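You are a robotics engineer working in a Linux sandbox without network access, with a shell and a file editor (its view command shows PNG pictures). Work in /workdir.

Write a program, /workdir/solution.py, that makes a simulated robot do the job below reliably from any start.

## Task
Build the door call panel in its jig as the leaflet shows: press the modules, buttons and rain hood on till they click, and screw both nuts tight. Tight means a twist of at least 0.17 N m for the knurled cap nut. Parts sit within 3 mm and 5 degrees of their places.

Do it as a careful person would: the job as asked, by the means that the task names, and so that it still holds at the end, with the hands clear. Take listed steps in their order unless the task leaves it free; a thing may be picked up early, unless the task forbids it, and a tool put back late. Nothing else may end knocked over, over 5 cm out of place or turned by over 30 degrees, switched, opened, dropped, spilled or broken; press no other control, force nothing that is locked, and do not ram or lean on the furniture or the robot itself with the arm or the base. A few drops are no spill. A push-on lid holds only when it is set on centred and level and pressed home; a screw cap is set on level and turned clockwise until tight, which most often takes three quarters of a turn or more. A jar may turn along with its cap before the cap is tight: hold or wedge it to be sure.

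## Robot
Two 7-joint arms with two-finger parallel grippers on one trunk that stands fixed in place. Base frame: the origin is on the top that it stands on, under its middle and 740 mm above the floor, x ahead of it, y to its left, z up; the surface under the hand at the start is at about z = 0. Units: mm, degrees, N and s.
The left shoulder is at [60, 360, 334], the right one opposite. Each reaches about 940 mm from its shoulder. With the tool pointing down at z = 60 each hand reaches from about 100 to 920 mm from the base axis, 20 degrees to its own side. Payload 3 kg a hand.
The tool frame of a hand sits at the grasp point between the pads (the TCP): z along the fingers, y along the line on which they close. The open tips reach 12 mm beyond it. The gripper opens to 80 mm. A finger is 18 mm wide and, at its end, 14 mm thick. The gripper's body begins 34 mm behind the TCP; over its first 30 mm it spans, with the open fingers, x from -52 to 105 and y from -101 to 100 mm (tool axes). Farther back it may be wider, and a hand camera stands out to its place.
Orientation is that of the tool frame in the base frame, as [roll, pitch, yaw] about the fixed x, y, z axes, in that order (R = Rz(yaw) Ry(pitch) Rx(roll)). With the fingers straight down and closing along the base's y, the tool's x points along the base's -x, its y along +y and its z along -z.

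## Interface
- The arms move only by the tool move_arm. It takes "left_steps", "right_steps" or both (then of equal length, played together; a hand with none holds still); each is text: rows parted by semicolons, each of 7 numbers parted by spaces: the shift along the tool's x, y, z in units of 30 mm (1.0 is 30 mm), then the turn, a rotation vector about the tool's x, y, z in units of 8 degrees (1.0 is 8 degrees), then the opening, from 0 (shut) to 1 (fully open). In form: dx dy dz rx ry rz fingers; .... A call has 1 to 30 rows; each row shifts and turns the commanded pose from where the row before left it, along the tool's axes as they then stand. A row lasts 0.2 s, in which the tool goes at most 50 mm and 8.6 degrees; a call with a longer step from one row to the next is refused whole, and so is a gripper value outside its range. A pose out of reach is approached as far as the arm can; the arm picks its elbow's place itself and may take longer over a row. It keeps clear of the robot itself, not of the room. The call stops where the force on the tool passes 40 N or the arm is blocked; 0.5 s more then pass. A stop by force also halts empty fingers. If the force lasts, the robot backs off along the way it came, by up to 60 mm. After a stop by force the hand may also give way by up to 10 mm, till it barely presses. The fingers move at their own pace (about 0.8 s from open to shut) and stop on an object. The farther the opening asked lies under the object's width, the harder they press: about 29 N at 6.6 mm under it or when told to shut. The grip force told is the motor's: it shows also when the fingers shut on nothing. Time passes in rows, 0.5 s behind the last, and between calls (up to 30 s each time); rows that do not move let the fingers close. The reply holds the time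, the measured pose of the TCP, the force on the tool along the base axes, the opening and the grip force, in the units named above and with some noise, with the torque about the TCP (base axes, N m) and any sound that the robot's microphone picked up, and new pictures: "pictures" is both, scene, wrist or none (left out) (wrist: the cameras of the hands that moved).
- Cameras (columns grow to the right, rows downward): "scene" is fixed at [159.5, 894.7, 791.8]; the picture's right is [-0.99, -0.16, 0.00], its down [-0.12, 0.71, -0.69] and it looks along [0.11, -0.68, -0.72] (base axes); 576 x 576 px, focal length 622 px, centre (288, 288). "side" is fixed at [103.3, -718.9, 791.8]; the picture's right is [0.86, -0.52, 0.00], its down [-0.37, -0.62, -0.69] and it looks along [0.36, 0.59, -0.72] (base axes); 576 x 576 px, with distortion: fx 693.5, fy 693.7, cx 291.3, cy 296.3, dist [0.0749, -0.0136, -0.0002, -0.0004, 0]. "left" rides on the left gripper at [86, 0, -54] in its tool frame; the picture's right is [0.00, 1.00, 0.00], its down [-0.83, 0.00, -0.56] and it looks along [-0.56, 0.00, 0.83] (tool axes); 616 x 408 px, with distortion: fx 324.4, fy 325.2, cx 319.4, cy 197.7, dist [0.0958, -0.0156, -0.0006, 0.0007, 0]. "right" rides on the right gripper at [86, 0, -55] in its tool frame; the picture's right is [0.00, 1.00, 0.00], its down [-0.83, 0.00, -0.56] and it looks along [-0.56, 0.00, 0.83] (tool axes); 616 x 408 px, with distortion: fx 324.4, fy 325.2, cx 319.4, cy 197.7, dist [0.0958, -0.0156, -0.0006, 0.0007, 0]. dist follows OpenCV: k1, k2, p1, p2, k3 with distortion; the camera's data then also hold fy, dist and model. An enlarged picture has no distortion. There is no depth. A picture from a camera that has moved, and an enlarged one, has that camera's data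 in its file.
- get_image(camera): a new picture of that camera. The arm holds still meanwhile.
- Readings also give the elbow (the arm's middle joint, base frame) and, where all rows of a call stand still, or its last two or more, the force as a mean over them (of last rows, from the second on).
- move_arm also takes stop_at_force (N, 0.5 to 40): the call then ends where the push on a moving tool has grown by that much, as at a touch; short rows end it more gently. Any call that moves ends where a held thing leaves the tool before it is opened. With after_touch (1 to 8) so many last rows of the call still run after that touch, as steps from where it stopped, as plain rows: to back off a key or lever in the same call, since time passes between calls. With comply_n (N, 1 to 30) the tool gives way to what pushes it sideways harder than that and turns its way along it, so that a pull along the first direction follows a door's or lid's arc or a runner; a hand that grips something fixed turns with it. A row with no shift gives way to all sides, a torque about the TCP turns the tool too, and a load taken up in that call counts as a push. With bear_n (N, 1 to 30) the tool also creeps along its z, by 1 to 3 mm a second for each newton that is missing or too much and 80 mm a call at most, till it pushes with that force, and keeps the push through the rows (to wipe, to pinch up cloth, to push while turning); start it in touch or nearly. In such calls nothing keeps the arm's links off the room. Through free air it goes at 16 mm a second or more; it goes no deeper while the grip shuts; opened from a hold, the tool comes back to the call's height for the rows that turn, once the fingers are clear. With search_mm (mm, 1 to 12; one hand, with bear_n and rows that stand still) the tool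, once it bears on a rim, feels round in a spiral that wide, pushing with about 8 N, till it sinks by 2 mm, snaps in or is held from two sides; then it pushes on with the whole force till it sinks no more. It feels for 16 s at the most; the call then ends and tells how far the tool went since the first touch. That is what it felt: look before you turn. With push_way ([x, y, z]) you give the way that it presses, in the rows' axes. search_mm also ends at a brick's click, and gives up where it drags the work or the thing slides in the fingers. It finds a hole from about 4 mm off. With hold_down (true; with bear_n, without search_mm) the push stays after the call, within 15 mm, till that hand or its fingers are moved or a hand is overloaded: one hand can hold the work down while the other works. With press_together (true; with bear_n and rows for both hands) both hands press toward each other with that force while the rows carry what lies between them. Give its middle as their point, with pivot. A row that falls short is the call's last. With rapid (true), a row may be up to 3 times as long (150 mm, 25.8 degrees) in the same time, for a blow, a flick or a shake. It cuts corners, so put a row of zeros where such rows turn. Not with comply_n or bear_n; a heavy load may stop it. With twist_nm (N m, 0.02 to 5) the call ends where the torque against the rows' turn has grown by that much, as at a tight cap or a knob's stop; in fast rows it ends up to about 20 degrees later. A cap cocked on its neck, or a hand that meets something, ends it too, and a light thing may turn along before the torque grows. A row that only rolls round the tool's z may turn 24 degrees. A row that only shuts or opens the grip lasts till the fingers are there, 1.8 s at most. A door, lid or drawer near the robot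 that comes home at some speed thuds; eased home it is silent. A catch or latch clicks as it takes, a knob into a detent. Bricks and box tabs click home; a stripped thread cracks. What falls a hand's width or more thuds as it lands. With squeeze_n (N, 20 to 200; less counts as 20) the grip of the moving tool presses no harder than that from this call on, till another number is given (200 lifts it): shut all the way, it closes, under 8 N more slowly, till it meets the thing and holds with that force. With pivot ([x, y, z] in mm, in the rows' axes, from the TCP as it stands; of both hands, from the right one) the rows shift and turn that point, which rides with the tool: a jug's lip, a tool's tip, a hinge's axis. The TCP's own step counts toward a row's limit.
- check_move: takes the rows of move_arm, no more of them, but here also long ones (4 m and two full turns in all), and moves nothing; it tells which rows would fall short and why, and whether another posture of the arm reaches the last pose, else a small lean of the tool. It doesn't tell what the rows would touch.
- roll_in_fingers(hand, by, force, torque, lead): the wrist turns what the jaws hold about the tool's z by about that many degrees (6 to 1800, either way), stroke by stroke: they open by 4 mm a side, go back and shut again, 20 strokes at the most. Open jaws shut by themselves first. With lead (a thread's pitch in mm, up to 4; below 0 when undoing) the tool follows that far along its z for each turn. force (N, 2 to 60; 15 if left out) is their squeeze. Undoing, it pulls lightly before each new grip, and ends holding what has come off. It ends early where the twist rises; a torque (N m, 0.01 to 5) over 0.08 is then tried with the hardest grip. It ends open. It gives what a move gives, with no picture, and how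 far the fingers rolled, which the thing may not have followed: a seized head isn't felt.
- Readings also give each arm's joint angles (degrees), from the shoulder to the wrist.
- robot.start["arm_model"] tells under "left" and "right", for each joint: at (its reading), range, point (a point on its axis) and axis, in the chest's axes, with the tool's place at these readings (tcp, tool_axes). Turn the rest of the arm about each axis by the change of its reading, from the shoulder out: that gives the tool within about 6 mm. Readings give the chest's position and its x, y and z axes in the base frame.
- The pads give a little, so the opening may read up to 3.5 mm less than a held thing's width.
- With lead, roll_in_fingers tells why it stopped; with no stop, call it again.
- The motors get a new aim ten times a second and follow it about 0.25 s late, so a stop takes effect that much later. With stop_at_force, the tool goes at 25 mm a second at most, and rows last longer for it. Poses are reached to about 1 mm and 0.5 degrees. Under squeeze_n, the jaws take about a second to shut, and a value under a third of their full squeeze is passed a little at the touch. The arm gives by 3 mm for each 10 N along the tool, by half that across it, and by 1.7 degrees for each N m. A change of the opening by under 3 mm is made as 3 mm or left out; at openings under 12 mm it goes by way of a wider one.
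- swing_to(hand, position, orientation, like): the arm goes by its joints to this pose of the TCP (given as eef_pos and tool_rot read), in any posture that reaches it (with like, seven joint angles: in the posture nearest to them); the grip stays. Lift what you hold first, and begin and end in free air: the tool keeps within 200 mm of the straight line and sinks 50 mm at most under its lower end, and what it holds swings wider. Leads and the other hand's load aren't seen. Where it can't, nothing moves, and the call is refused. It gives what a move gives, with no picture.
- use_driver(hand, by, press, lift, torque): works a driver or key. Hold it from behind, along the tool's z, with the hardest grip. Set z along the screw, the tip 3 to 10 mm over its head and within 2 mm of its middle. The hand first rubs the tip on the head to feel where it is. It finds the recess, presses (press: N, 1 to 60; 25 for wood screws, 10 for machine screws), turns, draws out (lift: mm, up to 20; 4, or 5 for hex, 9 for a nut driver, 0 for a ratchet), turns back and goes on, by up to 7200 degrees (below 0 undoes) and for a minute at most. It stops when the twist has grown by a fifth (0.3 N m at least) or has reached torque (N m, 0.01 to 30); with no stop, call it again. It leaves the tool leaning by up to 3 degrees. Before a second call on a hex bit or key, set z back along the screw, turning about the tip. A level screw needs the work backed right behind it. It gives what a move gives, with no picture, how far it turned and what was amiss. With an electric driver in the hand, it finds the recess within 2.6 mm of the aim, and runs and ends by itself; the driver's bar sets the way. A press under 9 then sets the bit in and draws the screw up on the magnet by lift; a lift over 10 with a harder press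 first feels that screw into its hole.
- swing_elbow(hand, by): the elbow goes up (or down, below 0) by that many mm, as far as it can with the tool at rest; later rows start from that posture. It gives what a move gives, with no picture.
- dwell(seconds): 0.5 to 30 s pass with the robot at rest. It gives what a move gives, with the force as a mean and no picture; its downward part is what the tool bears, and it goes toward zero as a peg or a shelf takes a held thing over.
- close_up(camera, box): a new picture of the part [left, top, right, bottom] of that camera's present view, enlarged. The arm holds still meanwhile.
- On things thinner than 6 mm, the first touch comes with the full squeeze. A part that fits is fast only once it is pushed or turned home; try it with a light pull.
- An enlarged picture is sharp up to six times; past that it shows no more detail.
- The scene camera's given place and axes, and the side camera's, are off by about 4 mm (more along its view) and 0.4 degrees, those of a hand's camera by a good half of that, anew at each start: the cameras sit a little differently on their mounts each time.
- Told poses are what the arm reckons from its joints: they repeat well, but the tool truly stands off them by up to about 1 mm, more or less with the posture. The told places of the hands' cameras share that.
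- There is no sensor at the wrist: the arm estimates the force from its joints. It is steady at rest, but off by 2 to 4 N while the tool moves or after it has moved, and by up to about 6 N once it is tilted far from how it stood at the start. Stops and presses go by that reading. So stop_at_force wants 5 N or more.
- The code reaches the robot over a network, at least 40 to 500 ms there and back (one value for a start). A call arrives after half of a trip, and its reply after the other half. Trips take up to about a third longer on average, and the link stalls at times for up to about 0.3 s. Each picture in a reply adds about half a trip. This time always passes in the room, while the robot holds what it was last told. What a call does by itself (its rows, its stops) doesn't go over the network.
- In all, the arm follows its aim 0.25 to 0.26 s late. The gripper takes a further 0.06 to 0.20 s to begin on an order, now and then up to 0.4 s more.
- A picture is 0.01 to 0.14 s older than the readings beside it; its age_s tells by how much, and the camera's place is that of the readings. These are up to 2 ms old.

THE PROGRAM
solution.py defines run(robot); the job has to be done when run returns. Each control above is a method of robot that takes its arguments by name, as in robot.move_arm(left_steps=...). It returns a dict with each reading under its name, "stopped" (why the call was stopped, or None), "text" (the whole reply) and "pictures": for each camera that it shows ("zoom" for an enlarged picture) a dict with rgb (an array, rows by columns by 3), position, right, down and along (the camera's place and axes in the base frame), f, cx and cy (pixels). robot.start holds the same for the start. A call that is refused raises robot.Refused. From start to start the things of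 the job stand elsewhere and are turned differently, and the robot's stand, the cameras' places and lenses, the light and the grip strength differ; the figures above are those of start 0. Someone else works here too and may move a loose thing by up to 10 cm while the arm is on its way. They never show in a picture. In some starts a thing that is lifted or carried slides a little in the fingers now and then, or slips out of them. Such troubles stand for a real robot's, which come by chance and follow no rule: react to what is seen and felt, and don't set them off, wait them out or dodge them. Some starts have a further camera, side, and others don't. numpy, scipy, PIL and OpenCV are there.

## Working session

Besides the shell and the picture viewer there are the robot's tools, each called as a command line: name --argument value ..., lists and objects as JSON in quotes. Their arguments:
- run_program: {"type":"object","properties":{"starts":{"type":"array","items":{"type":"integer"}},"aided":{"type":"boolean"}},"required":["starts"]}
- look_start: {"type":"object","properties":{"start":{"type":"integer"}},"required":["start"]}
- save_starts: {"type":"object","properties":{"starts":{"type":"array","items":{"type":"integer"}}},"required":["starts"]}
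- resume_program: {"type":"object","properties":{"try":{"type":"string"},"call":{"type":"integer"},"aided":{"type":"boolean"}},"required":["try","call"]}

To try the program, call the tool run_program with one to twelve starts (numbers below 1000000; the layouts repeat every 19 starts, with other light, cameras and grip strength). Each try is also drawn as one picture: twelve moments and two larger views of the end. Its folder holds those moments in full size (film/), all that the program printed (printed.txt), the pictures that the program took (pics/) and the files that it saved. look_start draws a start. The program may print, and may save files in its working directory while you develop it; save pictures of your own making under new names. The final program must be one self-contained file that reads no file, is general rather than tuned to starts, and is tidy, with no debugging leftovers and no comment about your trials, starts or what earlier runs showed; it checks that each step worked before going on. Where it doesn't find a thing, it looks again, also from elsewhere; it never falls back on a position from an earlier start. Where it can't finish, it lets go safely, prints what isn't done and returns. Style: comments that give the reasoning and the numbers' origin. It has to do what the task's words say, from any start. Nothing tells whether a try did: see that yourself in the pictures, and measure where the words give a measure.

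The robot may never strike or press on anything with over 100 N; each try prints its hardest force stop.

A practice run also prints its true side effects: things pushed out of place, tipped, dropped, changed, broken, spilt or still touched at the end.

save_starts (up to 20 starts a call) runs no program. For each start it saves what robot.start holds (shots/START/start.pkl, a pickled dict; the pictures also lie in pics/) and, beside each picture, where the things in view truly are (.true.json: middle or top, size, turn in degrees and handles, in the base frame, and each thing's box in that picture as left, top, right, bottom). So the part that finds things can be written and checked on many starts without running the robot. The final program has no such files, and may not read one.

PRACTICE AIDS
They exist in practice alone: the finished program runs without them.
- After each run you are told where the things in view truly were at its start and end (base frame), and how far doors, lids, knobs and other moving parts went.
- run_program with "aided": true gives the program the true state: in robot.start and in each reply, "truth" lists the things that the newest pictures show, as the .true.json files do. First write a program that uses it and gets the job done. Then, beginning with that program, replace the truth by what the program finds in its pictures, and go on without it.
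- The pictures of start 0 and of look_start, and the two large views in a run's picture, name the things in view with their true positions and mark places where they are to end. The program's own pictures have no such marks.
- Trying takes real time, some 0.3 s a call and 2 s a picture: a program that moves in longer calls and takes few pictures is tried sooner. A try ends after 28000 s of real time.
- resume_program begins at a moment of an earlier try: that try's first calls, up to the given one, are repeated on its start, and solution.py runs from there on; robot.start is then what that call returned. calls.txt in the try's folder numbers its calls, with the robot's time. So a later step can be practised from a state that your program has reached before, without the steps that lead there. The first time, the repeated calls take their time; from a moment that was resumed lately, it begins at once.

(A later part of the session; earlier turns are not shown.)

run_program --starts '[4120,4128,4129,4130,4131,4132,4133,4134,4135,4136,4137,4138]'

```text
start 4120: the program ran to its end; ended at 2157 s after 1342 calls; force stops 0; side effects: none; picture: runs/065_start4120/film.png
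truly, at the start (base frame, mm): panel backplate middle [361.0, 207.0, 21.0], turned -95.0 degrees; long bus board middle [346.0, 639.0, 9.0], turned 23.0 degrees; panel fascia middle [441.0, 260.0, 10.0], turned -89.0 degrees; camera module middle [257.0, 7.0, 13.0], turned 180.0 degrees; speaker module middle [197.0, -206.0, 13.0], turned -96.0 degrees; red flat button middle [496.0, 256.0, 9.0], turned 7.0 degrees; yellow flat button middle [299.0, -148.0, 9.0], turned -168.0 degrees; green flat button middle [498.0, 136.0, 9.0], turned 106.0 degrees; blue flat button middle [106.0, 17.0, 9.0], turned -38.0 degrees; reader module middle [107.0, -139.0, 13.0], turned 99.0 degrees; knurled cap nut middle [495.0, -97.0, 7.0], turned -178.0 degrees; knurled cap nut middle [388.0, -137.0, 7.0], turned 128.0 degrees; rain hood middle [427.0, 5.0, 17.0], turned -45.0 degrees; leaflet middle [635.0, 253.0, 133.0], turned -91.0 degrees; sealed screw tub middle [696.0, -250.0, 32.0], turned -86.0 degrees; wire reel middle [686.0, -360.0, 24.0], turned -83.0 degrees
truly, at the end (base frame, mm): panel backplate middle [256.0, 251.0, 31.0], turned -90.0 degrees; long bus board middle [256.0, 251.0, 29.0], turned -90.0 degrees; panel fascia middle [256.0, 251.0, 36.0], turned -90.0 degrees; camera module middle [256.0, 349.0, 35.0], turned -89.0 degrees; speaker module middle [256.0, 311.0, 35.0], turned 90.0 degrees; red flat button middle [256.0, 259.0, 35.0], turned 90.0 degrees; yellow flat button middle [256.0, 237.0, 35.0], turned -90.0 degrees; green flat button middle [256.0, 215.0, 35.0], turned -90.0 degrees; blue flat button middle [256.0, 193.0, 35.0], turned -90.0 degrees; reader module middle [256.0, 158.0, 35.0], turned 90.0 degrees; knurled cap nut middle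 [256.0, 380.0, 52.0], turned -72.0 degrees; knurled cap nut middle [257.0, 122.0, 52.0], turned 146.0 degrees; rain hood middle [256.0, 369.0, 54.0], turned -89.0 degrees
Trying again: the camera does not go onto its seat.
Trying again: the camera is not home yet.
Trying again: the camera is not home yet.
Trying again: the green slipped out of the fingers.
Trying again: the hood is not home yet.
The panel is built.

start 4128: the program ran to its end; ended at 2747 s after 1684 calls; force stops 0; side effects: none; picture: runs/065_start4128/film.png
truly, at the start (base frame, mm): panel backplate middle [359.0, 318.0, 21.0], turned -81.0 degrees; long bus board middle [277.0, 593.0, 9.0], turned 48.0 degrees; panel fascia middle [468.0, 442.0, 10.0], turned -88.0 degrees; camera module middle [505.0, -20.0, 13.0], turned -48.0 degrees; speaker module middle [295.0, -129.0, 13.0], turned 125.0 degrees; red flat button middle [102.0, 202.0, 9.0], turned 68.0 degrees; yellow flat button middle [129.0, 64.0, 9.0], turned -22.0 degrees; green flat button middle [442.0, 224.0, 9.0], turned 42.0 degrees; blue flat button middle [381.0, 113.0, 9.0], turned 149.0 degrees; reader module middle [277.0, -266.0, 13.0], turned 7.0 degrees; knurled cap nut middle [417.0, -231.0, 7.0], turned -146.0 degrees; knurled cap nut middle [220.0, 25.0, 7.0], turned -175.0 degrees; rain hood middle [343.0, -39.0, 17.0], turned -37.0 degrees; leaflet middle [646.0, 265.0, 133.0], turned -91.0 degrees; sealed screw tub middle [696.0, -250.0, 32.0], turned -86.0 degrees; wire reel middle [686.0, -360.0, 24.0], turned -83.0 degrees
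truly, at the end (base frame, mm): panel backplate middle [257.0, 251.0, 31.0], turned -90.0 degrees; long bus board middle [256.0, 251.0, 29.0], turned -90.0 degrees; panel fascia middle [257.0, 251.0, 36.0], turned -90.0 degrees; camera module middle [257.0, 349.0, 35.0], turned -90.0 degrees; speaker module middle [257.0, 311.0, 35.0], turned 90.0 degrees; red flat button middle [256.0, 259.0, 35.0], turned -90.0 degrees; yellow flat button middle [256.0, 237.0, 35.0], turned -90.0 degrees; green flat button middle [256.0, 215.0, 35.0], turned -90.0 degrees; blue flat button middle [256.0, 193.0, 35.0], turned 90.0 degrees; reader module middle [256.0, 158.0, 35.0], turned -90.0 degrees; knurled cap nut middle [257.0, 122.0, 52.0], turned -101.0 degrees; knurled cap nut middle [256.0, 380.0, 52.0], turned 39.0 degrees; rain hood middle [257.0, 369.0, 54.0], turned -89.0 degrees
Trying again: the camera does not go onto its seat.
Trying again: the camera slipped out of the fingers.
Trying again: the green slipped out of the fingers.
Trying again: the left arm cannot reach down there.
Trying again: the left arm cannot reach down there.
Trying again: the nut slipped out of the fingers.
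Trying again: the nut slipped out of the fingers.
Trying again: the hood is not home yet.
The panel is built.

start 4129: the program ran to its end; ended at 1836 s after 1120 calls; force stops 0; side effects: none; picture: runs/065_start4129/film.png
truly, at the start (base frame, mm): panel backplate middle [344.0, 181.0, 21.0], turned -88.0 degrees; long bus board middle [357.0, 591.0, 9.0], turned 127.0 degrees; panel fascia middle [439.0, 266.0, 10.0], turned 87.0 degrees; camera module middle [300.0, -125.0, 13.0], turned 167.0 degrees; speaker module middle [400.0, -5.0, 13.0], turned -120.0 degrees; red flat button middle [246.0, -73.0, 9.0], turned 115.0 degrees; yellow flat button middle [304.0, -58.0, 9.0], turned -18.0 degrees; green flat button middle [368.0, -145.0, 9.0], turned 98.0 degrees; blue flat button middle [493.0, -303.0, 9.0], turned 33.0 degrees; reader module middle [187.0, -62.0, 13.0], turned 76.0 degrees; knurled cap nut middle [374.0, -213.0, 7.0], turned -174.0 degrees; knurled cap nut middle [454.0, 47.0, 7.0], turned 1.0 degrees; rain hood middle [450.0, -202.0, 17.0], turned 116.0 degrees; leaflet middle [656.0, 157.0, 133.0], turned -84.0 degrees; sealed screw tub middle [696.0, -350.0, 32.0], turned -86.0 degrees; wire reel middle [686.0, -460.0, 24.0], turned -83.0 degrees
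truly, at the end (base frame, mm): panel backplate middle [256.0, 149.0, 31.0], turned -90.0 degrees; long bus board middle [256.0, 149.0, 29.0], turned -90.0 degrees; panel fascia middle [256.0, 149.0, 36.0], turned -90.0 degrees; camera module middle [256.0, 247.0, 35.0], turned -90.0 degrees; speaker module middle [256.0, 209.0, 35.0], turned -90.0 degrees; red flat button middle [256.0, 157.0, 35.0], turned 90.0 degrees; yellow flat button middle [256.0, 135.0, 35.0], turned -91.0 degrees; green flat button middle [256.0, 113.0, 35.0], turned -90.0 degrees; blue flat button middle [256.0, 91.0, 35.0], turned -90.0 degrees; reader module middle [256.0, 56.0, 35.0], turned 90.0 degrees; knurled cap nut middle [256.0, 20.0, 52.0], turned -62.0 degrees; knurled cap nut middle [257.0, 278.0, 52.0], turned -162.0 degrees; rain hood middle [256.0, 267.0, 54.0], turned -90.0 degrees
Trying again: the camera slipped out of the fingers.
Trying again: the camera does not go onto its seat.
Trying again: the camera slipped out of the fingers.
Trying again: the camera does not go onto its seat.
Trying again: the camera slipped out of the fingers.
The panel is built.

start 4130: the program ran to its end; ended at 1637 s after 1051 calls; force stops 0; side effects: none; picture: runs/065_start4130/film.png
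truly, at the start (base frame, mm): panel backplate middle [353.0, 278.0, 21.0], turned 97.0 degrees; long bus board middle [417.0, 579.0, 9.0], turned 92.0 degrees; panel fascia middle [437.0, 223.0, 10.0], turned -89.0 degrees; camera module middle [299.0, -209.0, 13.0], turned 178.0 degrees; speaker module middle [407.0, -58.0, 13.0], turned 160.0 degrees; red flat button middle [158.0, -120.0, 9.0], turned -129.0 degrees; yellow flat button middle [327.0, 71.0, 9.0], turned 134.0 degrees; green flat button middle [176.0, 105.0, 9.0], turned -99.0 degrees; blue flat button middle [548.0, -177.0, 9.0], turned 93.0 degrees; reader module middle [470.0, -38.0, 13.0], turned -141.0 degrees; knurled cap nut middle [320.0, -55.0, 7.0], turned -62.0 degrees; knurled cap nut middle [404.0, 6.0, 7.0], turned 153.0 degrees; rain hood middle [97.0, 118.0, 17.0], turned -168.0 degrees; leaflet middle [629.0, 262.0, 133.0], turned -76.0 degrees; sealed screw tub middle [696.0, -300.0, 32.0], turned -86.0 degrees; wire reel middle [686.0, -410.0, 24.0], turned -83.0 degrees
truly, at the end (base frame, mm): panel backplate middle [256.0, 201.0, 31.0], turned -90.0 degrees; long bus board middle [256.0, 201.0, 29.0], turned -90.0 degrees; panel fascia middle [256.0, 201.0, 36.0], turned -90.0 degrees; camera module middle [256.0, 299.0, 35.0], turned 90.0 degrees; speaker module middle [256.0, 261.0, 35.0], turned -90.0 degrees; red flat button middle [256.0, 209.0, 35.0], turned 90.0 degrees; yellow flat button middle [256.0, 187.0, 35.0], turned -90.0 degrees; green flat button middle [256.0, 165.0, 35.0], turned -90.0 degrees; blue flat button middle [256.0, 143.0, 35.0], turned 90.0 degrees; reader module middle [256.0, 108.0, 35.0], turned 90.0 degrees; knurled cap nut middle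 [255.0, 72.0, 52.0], turned -104.0 degrees; knurled cap nut middle [257.0, 330.0, 52.0], turned -161.0 degrees; rain hood middle [256.0, 319.0, 54.0], turned -89.0 degrees
Trying again: the hood is not home yet.
The panel is built.

start 4131: the program ran to its end; ended at 3482 s after 1828 calls; force stops 0; side effects: none; picture: runs/065_start4131/film.png
truly, at the start (base frame, mm): panel backplate middle [354.0, 300.0, 21.0], turned -96.0 degrees; long bus board middle [246.0, 691.0, 9.0], turned -9.0 degrees; panel fascia middle [447.0, 261.0, 10.0], turned -93.0 degrees; camera module middle [386.0, -52.0, 13.0], turned 78.0 degrees; speaker module middle [532.0, 88.0, 13.0], turned -166.0 degrees; red flat button middle [305.0, -99.0, 9.0], turned 58.0 degrees; yellow flat button middle [108.0, -218.0, 9.0], turned 135.0 degrees; green flat button middle [294.0, -31.0, 9.0], turned -50.0 degrees; blue flat button middle [132.0, 108.0, 9.0], turned 66.0 degrees; reader module middle [395.0, 7.0, 13.0], turned 73.0 degrees; knurled cap nut middle [199.0, 131.0, 7.0], turned -62.0 degrees; knurled cap nut middle [645.0, 70.0, 7.0], turned 42.0 degrees; rain hood middle [367.0, -230.0, 17.0], turned -63.0 degrees; leaflet middle [641.0, 348.0, 133.0], turned -79.0 degrees; sealed screw tub middle [696.0, -250.0, 32.0], turned -86.0 degrees; wire reel middle [686.0, -360.0, 24.0], turned -83.0 degrees
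truly, at the end (base frame, mm): panel backplate middle [256.0, 250.0, 31.0], turned -90.0 degrees; long bus board middle [256.0, 249.0, 29.0], turned -90.0 degrees; panel fascia middle [287.0, 425.0, 38.0], turned -139.0 degrees; camera module middle [256.0, 347.0, 35.0], turned 92.0 degrees; speaker module middle [256.0, 309.0, 35.0], turned -90.0 degrees; red flat button middle [256.0, 257.0, 35.0], turned 90.0 degrees; yellow flat button middle [255.0, 235.0, 35.0], turned 90.0 degrees; green flat button middle [255.0, 213.0, 35.0], turned -90.0 degrees; blue flat button middle [255.0, 191.0, 35.0], turned 90.0 degrees; reader module middle [255.0, 156.0, 35.0], turned -90.0 degrees; knurled cap nut middle [147.0, 173.0, 7.0], turned -64.0 degrees; knurled cap nut middle [645.0, 70.0, 7.0], turned 42.0 degrees; rain hood middle [367.0, -230.0, 17.0], turned -63.0 degrees
Trying again: the board slipped out of the fingers.
Trying again: the nut is not where it was.
Trying again: the camera does not go onto its seat.
Trying again: the camera is not home yet.
Trying again: the camera is not home yet.
Trying again: the red slipped out of the fingers.
Trying again: the yellow slipped out of the fingers.
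Trying again: the reader slipped out of the fingers.
Trying again: the reader slipped out of the fingers.
Trying again: the fascia slipped out of the fingers.
Trying again: the hand met something over the fascia.
Trying again: the hand met something over the fascia.
Trying again: the hand met something over the fascia.
Trying again: the hand met something over the fascia.
Trying again: the hand met something over the fascia.
Trying again: the hand met something over the fascia.
Trying again: the hand met something over the fascia.
Trying again: the hand met something over the fascia.
Trying again: the hand met something over the fascia.
Trying again: the fascia does not go onto its seat.
Trying again: the fascia does not go onto its seat.
Trying again: the right arm stopped on its way.
Trying again: no way is found to move the fascia.
Trying again: no way is found to move the fascia.
Trying again: no way is found to move the fascia.
Trying again: no way is found to move the fascia.
Giving up: the fascia could not be fitted.
Not done: fascia, nut, nut, hood.

start 4132: the program ran to its end; ended at 1968 s after 1053 calls; force stops 1, the hardest at 48 N; side effects: none; picture: runs/065_start4132/film.png
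truly, at the start (base frame, mm): panel backplate middle [346.0, 123.0, 21.0], turned -93.0 degrees; long bus board middle [365.0, 414.0, 9.0], turned 4.0 degrees; panel fascia middle [436.0, 92.0, 10.0], turned -95.0 degrees; camera module middle [188.0, -112.0, 13.0], turned -124.0 degrees; speaker module middle [282.0, -123.0, 13.0], turned 99.0 degrees; red flat button middle [163.0, 120.0, 9.0], turned 141.0 degrees; yellow flat button middle [334.0, -329.0, 9.0], turned 43.0 degrees; green flat button middle [186.0, 11.0, 9.0], turned -43.0 degrees; blue flat button middle [212.0, -242.0, 9.0], turned -92.0 degrees; reader module middle [329.0, -185.0, 13.0], turned -169.0 degrees; knurled cap nut middle [432.0, -126.0, 7.0], turned 157.0 degrees; knurled cap nut middle [47.0, -91.0, 7.0], turned 42.0 degrees; rain hood middle [423.0, -245.0, 17.0], turned 84.0 degrees; leaflet middle [612.0, 172.0, 133.0], turned -88.0 degrees; sealed screw tub middle [696.0, -350.0, 32.0], turned -86.0 degrees; wire reel middle [686.0, -460.0, 24.0], turned -83.0 degrees
truly, at the end (base frame, mm): panel backplate middle [256.0, 149.0, 31.0], turned -90.0 degrees; long bus board middle [256.0, 149.0, 29.0], turned -90.0 degrees; panel fascia middle [255.0, 149.0, 36.0], turned -90.0 degrees; camera module middle [256.0, 247.0, 35.0], turned 90.0 degrees; speaker module middle [256.0, 209.0, 35.0], turned 90.0 degrees; red flat button middle [256.0, 157.0, 35.0], turned 90.0 degrees; yellow flat button middle [256.0, 135.0, 35.0], turned 90.0 degrees; green flat button middle [256.0, 113.0, 35.0], turned -90.0 degrees; blue flat button middle [256.0, 91.0, 35.0], turned -90.0 degrees; reader module middle [256.0, 56.0, 35.0], turned -90.0 degrees; knurled cap nut middle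 [255.0, 20.0, 52.0], turned -94.0 degrees; knurled cap nut middle [256.0, 278.0, 52.0], turned -123.0 degrees; rain hood middle [256.0, 267.0, 54.0], turned -90.0 degrees
The panel is built.

start 4133: the program ran to its end; ended at 1861 s after 1108 calls; force stops 1, the hardest at 40 N; side effects: none; picture: runs/065_start4133/film.png
truly, at the start (base frame, mm): panel backplate middle [347.0, 82.0, 21.0], turned -91.0 degrees; long bus board middle [381.0, 500.0, 9.0], turned 167.0 degrees; panel fascia middle [439.0, 214.0, 10.0], turned -92.0 degrees; camera module middle [180.0, -20.0, 13.0], turned -163.0 degrees; speaker module middle [295.0, -219.0, 13.0], turned 133.0 degrees; red flat button middle [377.0, -147.0, 9.0], turned -147.0 degrees; yellow flat button middle [453.0, -1.0, 9.0], turned 53.0 degrees; green flat button middle [135.0, 114.0, 9.0], turned -15.0 degrees; blue flat button middle [195.0, 87.0, 9.0], turned -68.0 degrees; reader module middle [175.0, -158.0, 13.0], turned -56.0 degrees; knurled cap nut middle [300.0, -126.0, 7.0], turned 133.0 degrees; knurled cap nut middle [198.0, -93.0, 7.0], turned 163.0 degrees; rain hood middle [494.0, -193.0, 17.0], turned 51.0 degrees; leaflet middle [656.0, 159.0, 133.0], turned -84.0 degrees; sealed screw tub middle [696.0, -300.0, 32.0], turned -86.0 degrees; wire reel middle [686.0, -410.0, 24.0], turned -83.0 degrees
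truly, at the end (base frame, mm): panel backplate middle [256.0, 200.0, 31.0], turned -90.0 degrees; long bus board middle [256.0, 200.0, 29.0], turned -90.0 degrees; panel fascia middle [257.0, 200.0, 36.0], turned -90.0 degrees; camera module middle [256.0, 298.0, 35.0], turned 90.0 degrees; speaker module middle [256.0, 260.0, 35.0], turned -90.0 degrees; red flat button middle [256.0, 208.0, 35.0], turned 90.0 degrees; yellow flat button middle [256.0, 186.0, 35.0], turned 90.0 degrees; green flat button middle [256.0, 164.0, 35.0], turned 91.0 degrees; blue flat button middle [256.0, 142.0, 35.0], turned -90.0 degrees; reader module middle [256.0, 107.0, 35.0], turned 90.0 degrees; knurled cap nut middle [255.0, 71.0, 52.0], turned 155.0 degrees; knurled cap nut middle [256.0, 329.0, 52.0], turned 128.0 degrees; rain hood middle [257.0, 318.0, 54.0], turned -90.0 degrees
Trying again: the board is not where it was.
Trying again: the camera does not go onto its seat.
Trying again: the hood slipped out of the fingers.
The panel is built.

start 4134: the program ran to its end; ended at 2701 s after 1659 calls; force stops 1, the hardest at 45 N; side effects: none; picture: runs/065_start4134/film.png
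truly, at the start (base frame, mm): panel backplate middle [354.0, 289.0, 21.0], turned -81.0 degrees; long bus board middle [347.0, 644.0, 9.0], turned 122.0 degrees; panel fascia middle [458.0, 318.0, 10.0], turned -86.0 degrees; camera module middle [119.0, -60.0, 13.0], turned 154.0 degrees; speaker module middle [220.0, -208.0, 13.0], turned 130.0 degrees; red flat button middle [544.0, -138.0, 9.0], turned 0.0 degrees; yellow flat button middle [378.0, -25.0, 9.0], turned 23.0 degrees; green flat button middle [173.0, 6.0, 9.0], turned -91.0 degrees; blue flat button middle [383.0, 41.0, 9.0], turned -20.0 degrees; reader module middle [462.0, -12.0, 13.0], turned 5.0 degrees; knurled cap nut middle [316.0, 94.0, 7.0], turned 108.0 degrees; knurled cap nut middle [477.0, -212.0, 7.0], turned -102.0 degrees; rain hood middle [322.0, -179.0, 17.0], turned -154.0 degrees; leaflet middle [645.0, 235.0, 133.0], turned -94.0 degrees; sealed screw tub middle [696.0, -250.0, 32.0], turned -86.0 degrees; wire reel middle [686.0, -360.0, 24.0], turned -83.0 degrees
truly, at the end (base frame, mm): panel backplate middle [256.0, 251.0, 31.0], turned -90.0 degrees; long bus board middle [257.0, 250.0, 29.0], turned -90.0 degrees; panel fascia middle [256.0, 250.0, 36.0], turned -90.0 degrees; camera module middle [257.0, 348.0, 35.0], turned 90.0 degrees; speaker module middle [257.0, 310.0, 35.0], turned -90.0 degrees; red flat button middle [257.0, 258.0, 35.0], turned -90.0 degrees; yellow flat button middle [257.0, 236.0, 35.0], turned 90.0 degrees; green flat button middle [257.0, 214.0, 35.0], turned 90.0 degrees; blue flat button middle [257.0, 192.0, 35.0], turned -90.0 degrees; reader module middle [257.0, 157.0, 35.0], turned 90.0 degrees; knurled cap nut middle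 [256.0, 380.0, 52.0], turned -161.0 degrees; knurled cap nut middle [257.0, 122.0, 52.0], turned -33.0 degrees; rain hood middle [256.0, 368.0, 54.0], turned -89.0 degrees
Trying again: the camera does not go onto its seat.
Trying again: the speaker slipped out of the fingers.
Trying again: the speaker does not go onto its seat.
Trying again: the nut slipped out of the fingers.
Trying again: the nut slipped out of the fingers.
Trying again: the nut slipped out of the fingers.
Trying again: the hood is not home yet.
The panel is built.

start 4135: the program ran to its end; ended at 1991 s after 1211 calls; force stops 0; side effects: none; picture: runs/065_start4135/film.png
truly, at the start (base frame, mm): panel backplate middle [344.0, 217.0, 21.0], turned -85.0 degrees; long bus board middle [434.0, 500.0, 9.0], turned 159.0 degrees; panel fascia middle [484.0, 178.0, 10.0], turned -79.0 degrees; camera module middle [134.0, 57.0, 13.0], turned -91.0 degrees; speaker module middle [261.0, 2.0, 13.0], turned 32.0 degrees; red flat button middle [336.0, -157.0, 9.0], turned -85.0 degrees; yellow flat button middle [455.0, -99.0, 9.0], turned 154.0 degrees; green flat button middle [56.0, 112.0, 9.0], turned -89.0 degrees; blue flat button middle [373.0, -74.0, 9.0], turned 64.0 degrees; reader module middle [367.0, -11.0, 13.0], turned 72.0 degrees; knurled cap nut middle [197.0, -137.0, 7.0], turned 161.0 degrees; knurled cap nut middle [467.0, -4.0, 7.0], turned -24.0 degrees; rain hood middle [591.0, -170.0, 17.0], turned 177.0 degrees; leaflet middle [665.0, 200.0, 133.0], turned -91.0 degrees; sealed screw tub middle [696.0, -300.0, 32.0], turned -86.0 degrees; wire reel middle [686.0, -410.0, 24.0], turned -83.0 degrees
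truly, at the end (base frame, mm): panel backplate middle [256.0, 200.0, 31.0], turned -90.0 degrees; long bus board middle [256.0, 200.0, 29.0], turned -90.0 degrees; panel fascia middle [256.0, 200.0, 36.0], turned -90.0 degrees; camera module middle [257.0, 298.0, 35.0], turned 90.0 degrees; speaker module middle [256.0, 260.0, 35.0], turned -90.0 degrees; red flat button middle [256.0, 208.0, 35.0], turned 90.0 degrees; yellow flat button middle [256.0, 186.0, 35.0], turned 89.0 degrees; green flat button middle [256.0, 164.0, 35.0], turned -90.0 degrees; blue flat button middle [256.0, 142.0, 35.0], turned 89.0 degrees; reader module middle [256.0, 107.0, 35.0], turned 90.0 degrees; knurled cap nut middle [255.0, 71.0, 52.0], turned 170.0 degrees; knurled cap nut middle [257.0, 329.0, 52.0], turned 20.0 degrees; rain hood middle [256.0, 318.0, 54.0], turned -90.0 degrees
Trying again: the camera does not go onto its seat.
Trying again: the red is not where it was.
Trying again: the hood is not home yet.
The panel is built.

start 4136: the program ran to its end; ended at 2528 s after 1493 calls; force stops 0; side effects: none; picture: runs/065_start4136/film.png
truly, at the start (base frame, mm): panel backplate middle [309.0, 254.0, 21.0], turned -90.0 degrees; long bus board middle [252.0, 504.0, 9.0], turned -172.0 degrees; panel fascia middle [393.0, 213.0, 10.0], turned -87.0 degrees; camera module middle [271.0, -162.0, 13.0], turned -72.0 degrees; speaker module middle [286.0, -98.0, 13.0], turned -179.0 degrees; red flat button middle [322.0, -229.0, 9.0], turned -152.0 degrees; yellow flat button middle [489.0, -200.0, 9.0], turned 63.0 degrees; green flat button middle [242.0, -36.0, 9.0], turned 94.0 degrees; blue flat button middle [307.0, 14.0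, 9.0], turned -26.0 degrees; reader module middle [439.0, -278.0, 13.0], turned 25.0 degrees; knurled cap nut middle [218.0, -174.0, 7.0], turned -149.0 degrees; knurled cap nut middle [524.0, -66.0, 7.0], turned -148.0 degrees; rain hood middle [369.0, -143.0, 17.0], turned -88.0 degrees; leaflet middle [605.0, 205.0, 133.0], turned -91.0 degrees; sealed screw tub middle [646.0, -300.0, 32.0], turned -86.0 degrees; wire reel middle [636.0, -410.0, 24.0], turned -83.0 degrees
truly, at the end (base frame, mm): panel backplate middle [206.0, 200.0, 31.0], turned -90.0 degrees; long bus board middle [206.0, 200.0, 29.0], turned -90.0 degrees; panel fascia middle [206.0, 200.0, 36.0], turned -90.0 degrees; camera module middle [206.0, 298.0, 35.0], turned 91.0 degrees; speaker module middle [206.0, 260.0, 35.0], turned 91.0 degrees; red flat button middle [206.0, 208.0, 35.0], turned 90.0 degrees; yellow flat button middle [206.0, 186.0, 35.0], turned 90.0 degrees; green flat button middle [206.0, 164.0, 35.0], turned 90.0 degrees; blue flat button middle [206.0, 142.0, 35.0], turned 90.0 degrees; reader module middle [206.0, 107.0, 35.0], turned -90.0 degrees; knurled cap nut middle [206.0, 71.0, 52.0], turned -25.0 degrees; knurled cap nut middle [207.0, 329.0, 52.0], turned -53.0 degrees; rain hood middle [206.0, 318.0, 54.0], turned -89.0 degrees
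Trying again: the camera does not go onto its seat.
Trying again: the camera is not home yet.
Trying again: the nut is not home yet.
Trying again: the hood is not home yet.
The panel is built.

start 4137: the program ran to its end; ended at 1825 s after 1217 calls; force stops 0; side effects: none; picture: runs/065_start4137/film.png
truly, at the start (base frame, mm): panel backplate middle [354.0, 267.0, 21.0], turned -91.0 degrees; long bus board middle [389.0, 636.0, 9.0], turned 93.0 degrees; panel fascia middle [451.0, 274.0, 10.0], turned -94.0 degrees; camera module middle [470.0, 49.0, 13.0], turned -66.0 degrees; speaker module middle [519.0, -55.0, 13.0], turned 95.0 degrees; red flat button middle [427.0, 1.0, 9.0], turned 91.0 degrees; yellow flat button middle [330.0, -11.0, 9.0], turned -102.0 degrees; green flat button middle [209.0, -7.0, 9.0], turned 171.0 degrees; blue flat button middle [212.0, -156.0, 9.0], turned 104.0 degrees; reader module middle [337.0, -179.0, 13.0], turned 28.0 degrees; knurled cap nut middle [523.0, -143.0, 7.0], turned -18.0 degrees; knurled cap nut middle [349.0, -99.0, 7.0], turned -106.0 degrees; rain hood middle [177.0, -229.0, 17.0], turned 66.0 degrees; sealed screw tub middle [696.0, -250.0, 32.0], turned -86.0 degrees; leaflet middle [658.0, 133.0, 133.0], turned -88.0 degrees; wire reel middle [686.0, -360.0, 24.0], turned -83.0 degrees
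truly, at the end (base frame, mm): panel backplate middle [257.0, 251.0, 31.0], turned -90.0 degrees; long bus board middle [256.0, 251.0, 29.0], turned -90.0 degrees; panel fascia middle [256.0, 250.0, 36.0], turned -90.0 degrees; camera module middle [257.0, 349.0, 35.0], turned 90.0 degrees; speaker module middle [256.0, 311.0, 35.0], turned 90.0 degrees; red flat button middle [256.0, 259.0, 35.0], turned 90.0 degrees; yellow flat button middle [256.0, 237.0, 35.0], turned -90.0 degrees; green flat button middle [256.0, 215.0, 35.0], turned 91.0 degrees; blue flat button middle [256.0, 193.0, 35.0], turned -90.0 degrees; reader module middle [256.0, 158.0, 35.0], turned -90.0 degrees; knurled cap nut middle [257.0, 380.0, 52.0], turned 14.0 degrees; knurled cap nut middle [257.0, 122.0, 52.0], turned 159.0 degrees; rain hood middle [256.0, 368.0, 53.0], turned -89.0 degrees
Trying again: the camera does not go onto its seat.
Trying again: the fingers did not close on the nut as planned.
Trying again: the nut is not where it was.
Trying again: the hood is not home yet.
The panel is built.

start 4138: the program ran to its end; ended at 2449 s after 1419 calls; force stops 1, the hardest at 44 N; side effects: none; picture: runs/065_start4138/film.png
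truly, at the start (base frame, mm): panel backplate middle [298.0, 273.0, 21.0], turned -83.0 degrees; long bus board middle [317.0, 520.0, 9.0], turned 156.0 degrees; panel fascia middle [422.0, 209.0, 10.0], turned -92.0 degrees; camera module middle [544.0, -79.0, 13.0], turned -178.0 degrees; speaker module middle [338.0, -226.0, 13.0], turned 142.0 degrees; red flat button middle [159.0, -58.0, 9.0], turned -134.0 degrees; yellow flat button middle [121.0, -7.0, 9.0], turned -92.0 degrees; green flat button middle [151.0, -213.0, 9.0], turned -87.0 degrees; blue flat button middle [424.0, -117.0, 9.0], turned 4.0 degrees; reader module middle [230.0, -127.0, 13.0], turned 55.0 degrees; knurled cap nut middle [373.0, -119.0, 7.0], turned 77.0 degrees; knurled cap nut middle [387.0, -40.0, 7.0], turned 130.0 degrees; rain hood middle [291.0, 31.0, 17.0], turned 34.0 degrees; leaflet middle [612.0, 274.0, 133.0], turned -93.0 degrees; sealed screw tub middle [646.0, -300.0, 32.0], turned -86.0 degrees; wire reel middle [636.0, -410.0, 24.0], turned -83.0 degrees
truly, at the end (base frame, mm): panel backplate middle [206.0, 200.0, 31.0], turned -90.0 degrees; long bus board middle [207.0, 200.0, 29.0], turned -90.0 degrees; panel fascia middle [207.0, 200.0, 36.0], turned -90.0 degrees; camera module middle [207.0, 298.0, 35.0], turned -91.0 degrees; speaker module middle [207.0, 260.0, 35.0], turned 90.0 degrees; red flat button middle [207.0, 208.0, 35.0], turned -90.0 degrees; yellow flat button middle [207.0, 186.0, 35.0], turned -89.0 degrees; green flat button middle [207.0, 164.0, 35.0], turned 90.0 degrees; blue flat button middle [207.0, 142.0, 35.0], turned -90.0 degrees; reader module middle [207.0, 107.0, 35.0], turned 91.0 degrees; knurled cap nut middle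 [206.0, 71.0, 52.0], turned -154.0 degrees; knurled cap nut middle [206.0, 329.0, 52.0], turned 89.0 degrees; rain hood middle [207.0, 318.0, 54.0], turned -90.0 degrees
Trying again: the camera does not go onto its seat.
Trying again: the camera is not home yet.
Trying again: the blue slipped out of the fingers.
Trying again: the nut slipped out of the fingers.
Trying again: the hood is not home yet.
The panel is built.
```

```bash
cd /workdir; cmp solution.py solution_065_clean.py && echo same; wc -l solution.py; ls runs | tail -15; ls runs/065_start4131; cat runs/065_start4131/printed.txt | head -120
```

```text
same
2321 solution.py
063_start4127
064_start4213
064_start4218
065_start4120
065_start4128
065_start4129
065_start4130
065_start4131
065_start4132
065_start4133
065_start4134
065_start4135
065_start4136
065_start4137
065_start4138
calls.txt
film
film.png
pics
printed.txt
solution.py
Trying again: the board slipped out of the fingers.
Trying again: the nut is not where it was.
Trying again: the camera does not go onto its seat.
Trying again: the camera is not home yet.
Trying again: the camera is not home yet.
Trying again: the red slipped out of the fingers.
Trying again: the yellow slipped out of the fingers.
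Trying again: the reader slipped out of the fingers.
Trying again: the reader slipped out of the fingers.
Trying again: the fascia slipped out of the fingers.
Trying again: the hand met something over the fascia.
Trying again: the hand met something over the fascia.
Trying again: the hand met something over the fascia.
Trying again: the hand met something over the fascia.
Trying again: the hand met something over the fascia.
Trying again: the hand met something over the fascia.
Trying again: the hand met something over the fascia.
Trying again: the hand met something over the fascia.
Trying again: the hand met something over the fascia.
Trying again: the fascia does not go onto its seat.
Trying again: the fascia does not go onto its seat.
Trying again: the right arm stopped on its way.
Trying again: no way is found to move the fascia.
Trying again: no way is found to move the fascia.
Trying again: no way is found to move the fascia.
Trying again: no way is found to move the fascia.
Giving up: the fascia could not be fitted.
Not done: fascia, nut, nut, hood.
```

View /workdir/runs/065_start4131/film.png

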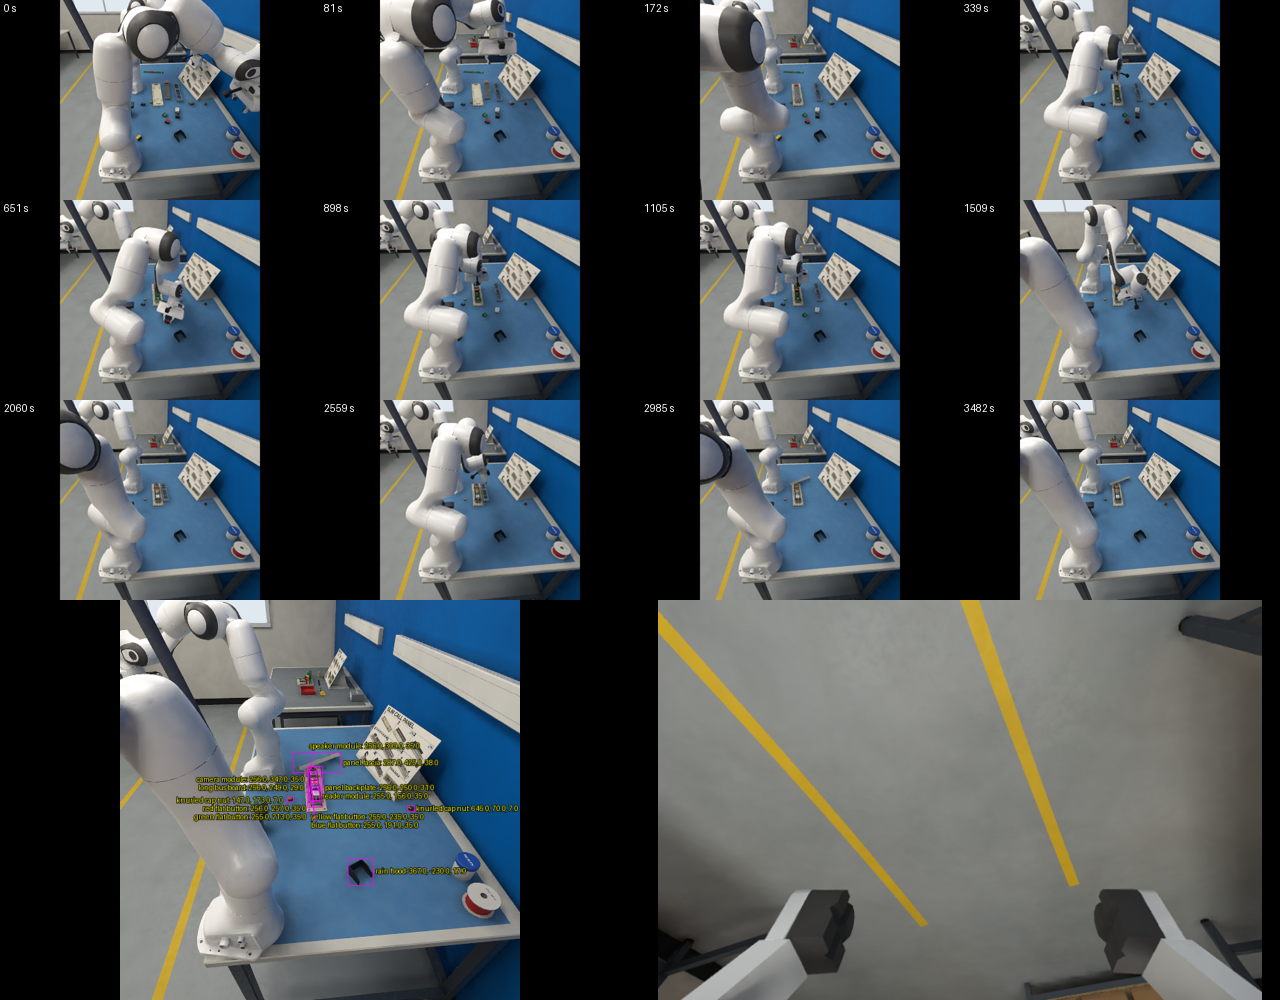

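```bash
cd /workdir; wc -l runs/065_start4131/calls.txt; tail -230 runs/065_start4131/calls.txt | cut -c1-170; ls runs/065_start4131/pics | grep png | sort -n | tail -60 | tr '\n' ' '
```

```text
1828 runs/065_start4131/calls.txt
1599 3040.1 s dwell
1600 3040.4 s close_up
1601 3042.6 s swing_to
1602 3043.9 s dwell
1603 3044.2 s close_up
1604 3046.1 s swing_to
1605 3047.4 s dwell
1606 3047.8 s close_up
1607 3049.9 s swing_to
1608 3051.2 s dwell
1609 3051.5 s close_up
1610 3053.5 s swing_to
1611 3055.2 s swing_to
1612 3056.5 s dwell
1613 3056.9 s close_up
1614 3061.0 s swing_to
1615 3062.3 s dwell
1616 3062.7 s close_up
1617 3064.8 s swing_to
1618 3066.2 s dwell
1619 3066.5 s close_up
1620 3068.5 s swing_to
1621 3070.4 s swing_to
1622 3071.7 s dwell
1623 3072.0 s close_up
1624 3086.1 s swing_to
1625 3087.4 s dwell
1626 3087.8 s close_up
1627 3089.9 s swing_to
1628 3091.2 s dwell
1629 3091.5 s close_up
1630 3093.6 s swing_to
1631 3095.3 s swing_to
1632 3096.8 s dwell
1633 3097.1 s close_up
1634 3111.4 s swing_to
1635 3112.8 s dwell
1636 3113.1 s close_up
1637 3115.0 s swing_to
1638 3116.3 s dwell
1639 3116.7 s close_up
1640 3118.6 s swing_to
1641 3120.2 s swing_to
1642 3121.6 s dwell
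1643 3121.9 s close_up
1644 3135.6 s swing_to
1645 3136.6 s swing_to
1646 3137.9 s dwell
1647 3138.2 s close_up
1648 3140.3 s swing_to
1649 3142.2 s swing_to
1650 3144.0 s swing_to
1651 3145.3 s dwell
1652 3145.6 s close_up
1653 3147.8 s swing_to
1654 3150.5 s swing_to
1655 3152.7 s swing_to
1656 3155.4 s swing_to
1657 3158.0 s swing_to
1658 3160.0 s swing_to
1659 3161.8 s swing_to
1660 3164.6 s swing_to
1661 3166.8 s swing_to
1662 3168.8 s swing_to
1663 3171.4 s swing_to
1664 3173.4 s swing_to
1665 3175.2 s swing_to
1666 3176.8 s move_arm
1667 3178.2 s dwell
1668 3178.5 s close_up
1669 3180.6 s swing_to
1670 3182.5 s swing_to
1671 3183.5 s swing_to
1672 3184.8 s dwell
1673 3185.1 s close_up
1674 3187.3 s swing_to
1675 3188.3 s swing_to
1676 3189.7 s dwell
1677 3190.0 s close_up
1678 3192.2 s swing_to
1679 3194.1 s swing_to
1680 3195.4 s dwell
1681 3195.8 s close_up
1682 3198.1 s swing_to
1683 3200.0 s swing_to
1684 3202.2 s swing_to
1685 3204.2 s swing_to
1686 3206.8 s swing_to
1687 3210.0 s swing_to
1688 3211.0 s swing_to
1689 3213.8 s swing_to
1690 3215.9 s swing_to
1691 3217.8 s swing_to
1692 3220.5 s swing_to
1693 3222.5 s swing_to
1694 3224.4 s swing_to
1695 3225.8 s dwell
1696 3226.1 s close_up
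1697 3228.3 s swing_to
1698 3230.1 s swing_to
1699 3232.0 s swing_to
1700 3233.1 s swing_to
1701 3234.4 s dwell
1702 3234.8 s close_up
1703 3236.8 s swing_to
1704 3238.4 s swing_to
1705 3239.7 s dwell
1706 3240.0 s close_up
1707 3242.0 s swing_to
1708 3243.8 s swing_to
1709 3244.9 s swing_to
1710 3246.2 s dwell
1711 3246.6 s close_up
1712 3249.5 s swing_to
1713 3251.6 s swing_to
1714 3254.9 s swing_to
1715 3257.9 s swing_to
1716 3259.7 s swing_to
1717 3261.7 s swing_to
1718 3262.8 s swing_to
1719 3265.4 s swing_to
1720 3267.3 s swing_to
1721 3269.9 s swing_to
1722 3271.6 s swing_to
1723 3274.2 s swing_to
1724 3275.5 s dwell
1725 3275.9 s close_up
1726 3277.8 s swing_to
1727 3279.5 s swing_to
1728 3280.8 s dwell
1729 3281.1 s close_up
1730 3283.6 s dwell
1731 3283.9 s close_up
1732 3286.2 s swing_to
1733 3288.0 s swing_to
1734 3289.3 s dwell
1735 3289.7 s close_up
1736 3292.1 s swing_to
1737 3294.6 s swing_to
1738 3296.6 s swing_to
1739 3298.5 s swing_to
1740 3301.5 s swing_to
1741 3302.5 s swing_to
1742 3305.2 s swing_to
1743 3307.2 s swing_to
1744 3309.9 s swing_to
1745 3312.3 s swing_to
1746 3315.9 s swing_to
1747 3318.0 s swing_to
1748 3319.0 s swing_to
1749 3320.3 s dwell
1750 3320.6 s close_up
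1751 3322.8 s swing_to
1752 3325.2 s swing_to
1753 3326.5 s dwell
1754 3326.8 s close_up
1755 3329.6 s swing_to
1756 3331.2 s swing_to
1757 3332.6 s dwell
1758 3332.9 s close_up
1759 3334.8 s swing_to
1760 3336.2 s dwell
1761 3336.5 s close_up
1762 3338.7 s swing_to
1763 3340.0 s dwell
1764 3340.3 s close_up
1765 3344.1 s swing_to
1766 3345.5 s dwell
1767 3345.8 s close_up
1768 3348.0 s swing_to
1769 3349.3 s dwell
1770 3349.6 s close_up
1771 3351.8 s swing_to
1772 3353.5 s swing_to
1773 3354.8 s dwell
1774 3355.2 s close_up
1775 3372.9 s swing_to
1776 3374.2 s dwell
1777 3374.6 s close_up
1778 3376.7 s swing_to
1779 3378.0 s dwell
1780 3378.3 s close_up
1781 3381.1 s swing_to
1782 3382.8 s swing_to
1783 3384.1 s dwell
1784 3384.4 s close_up
1785 3388.2 s swing_to
1786 3389.6 s dwell
1787 3389.9 s close_up
1788 3392.0 s swing_to
1789 3393.3 s dwell
1790 3393.6 s close_up
1791 3395.7 s swing_to
1792 3397.4 s swing_to
1793 3398.7 s dwell
1794 3399.0 s close_up
1795 3416.6 s swing_to
1796 3417.9 s dwell
1797 3418.2 s close_up
1798 3420.4 s swing_to
1799 3421.7 s dwell
1800 3422.0 s close_up
1801 3424.7 s swing_to
1802 3426.0 s dwell
1803 3426.3 s close_up
1804 3428.5 s swing_to
1805 3429.8 s dwell
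1806 3430.1 s close_up
1807 3432.1 s swing_to
1808 3433.8 s swing_to
1809 3435.1 s dwell
1810 3435.4 s close_up
1811 3439.2 s swing_to
1812 3440.5 s dwell
1813 3440.8 s close_up
1814 3443.0 s swing_to
1815 3444.3 s dwell
1816 3444.6 s close_up
1817 3446.7 s swing_to
1818 3448.6 s swing_to
1819 3449.9 s dwell
1820 3450.3 s close_up
1821 3468.6 s swing_to
1822 3471.2 s swing_to
1823 3473.3 s swing_to
1824 3475.8 s swing_to
1825 3477.9 s swing_to
1826 3479.7 s swing_to
1827 3480.7 s swing_to
1828 3481.8 s swing_to
1598_zoom.png 1603_zoom.png 1606_zoom.png 1612_zoom.png 1625_zoom.png 1631_zoom.png 1663_zoom.png 1667_zoom.png 1670_zoom.png 1674_zoom.png 1677_zoom.png 1680_zoom.png 1683_zoom.png 1686_zoom.png 1690_zoom.png 1693_zoom.png 1696_zoom.png 1700_zoom.png 1703_zoom.png 1706_zoom.png 1710_zoom.png 1713_zoom.png 1716_zoom.png 1720_zoom.png 1724_zoom.png 1730_zoom.png 1746_zoom.png 1751_zoom.png 1755_zoom.png 1759_zoom.png 1774_zoom.png 1780_zoom.png 1784_zoom.png 1789_zoom.png 1803_zoom.png 1807_zoom.png 1809_zoom.png 1813_zoom.png 1829_zoom.png 1833_zoom.png 1837_zoom.png 1840_zoom.png 1843_zoom.png 1846_zoom.png 1849_zoom.png 1853_zoom.png 1856_zoom.png 1859_zoom.png 1863_zoom.png 1866_zoom.png 1869_zoom.png 1873_zoom.png 1876_zoom.png 1879_zoom.png 1882_zoom.png 1885_zoom.png 1889_zoom.png 1892_zoom.png 1895_zoom.png 1899_zoom.png 
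```

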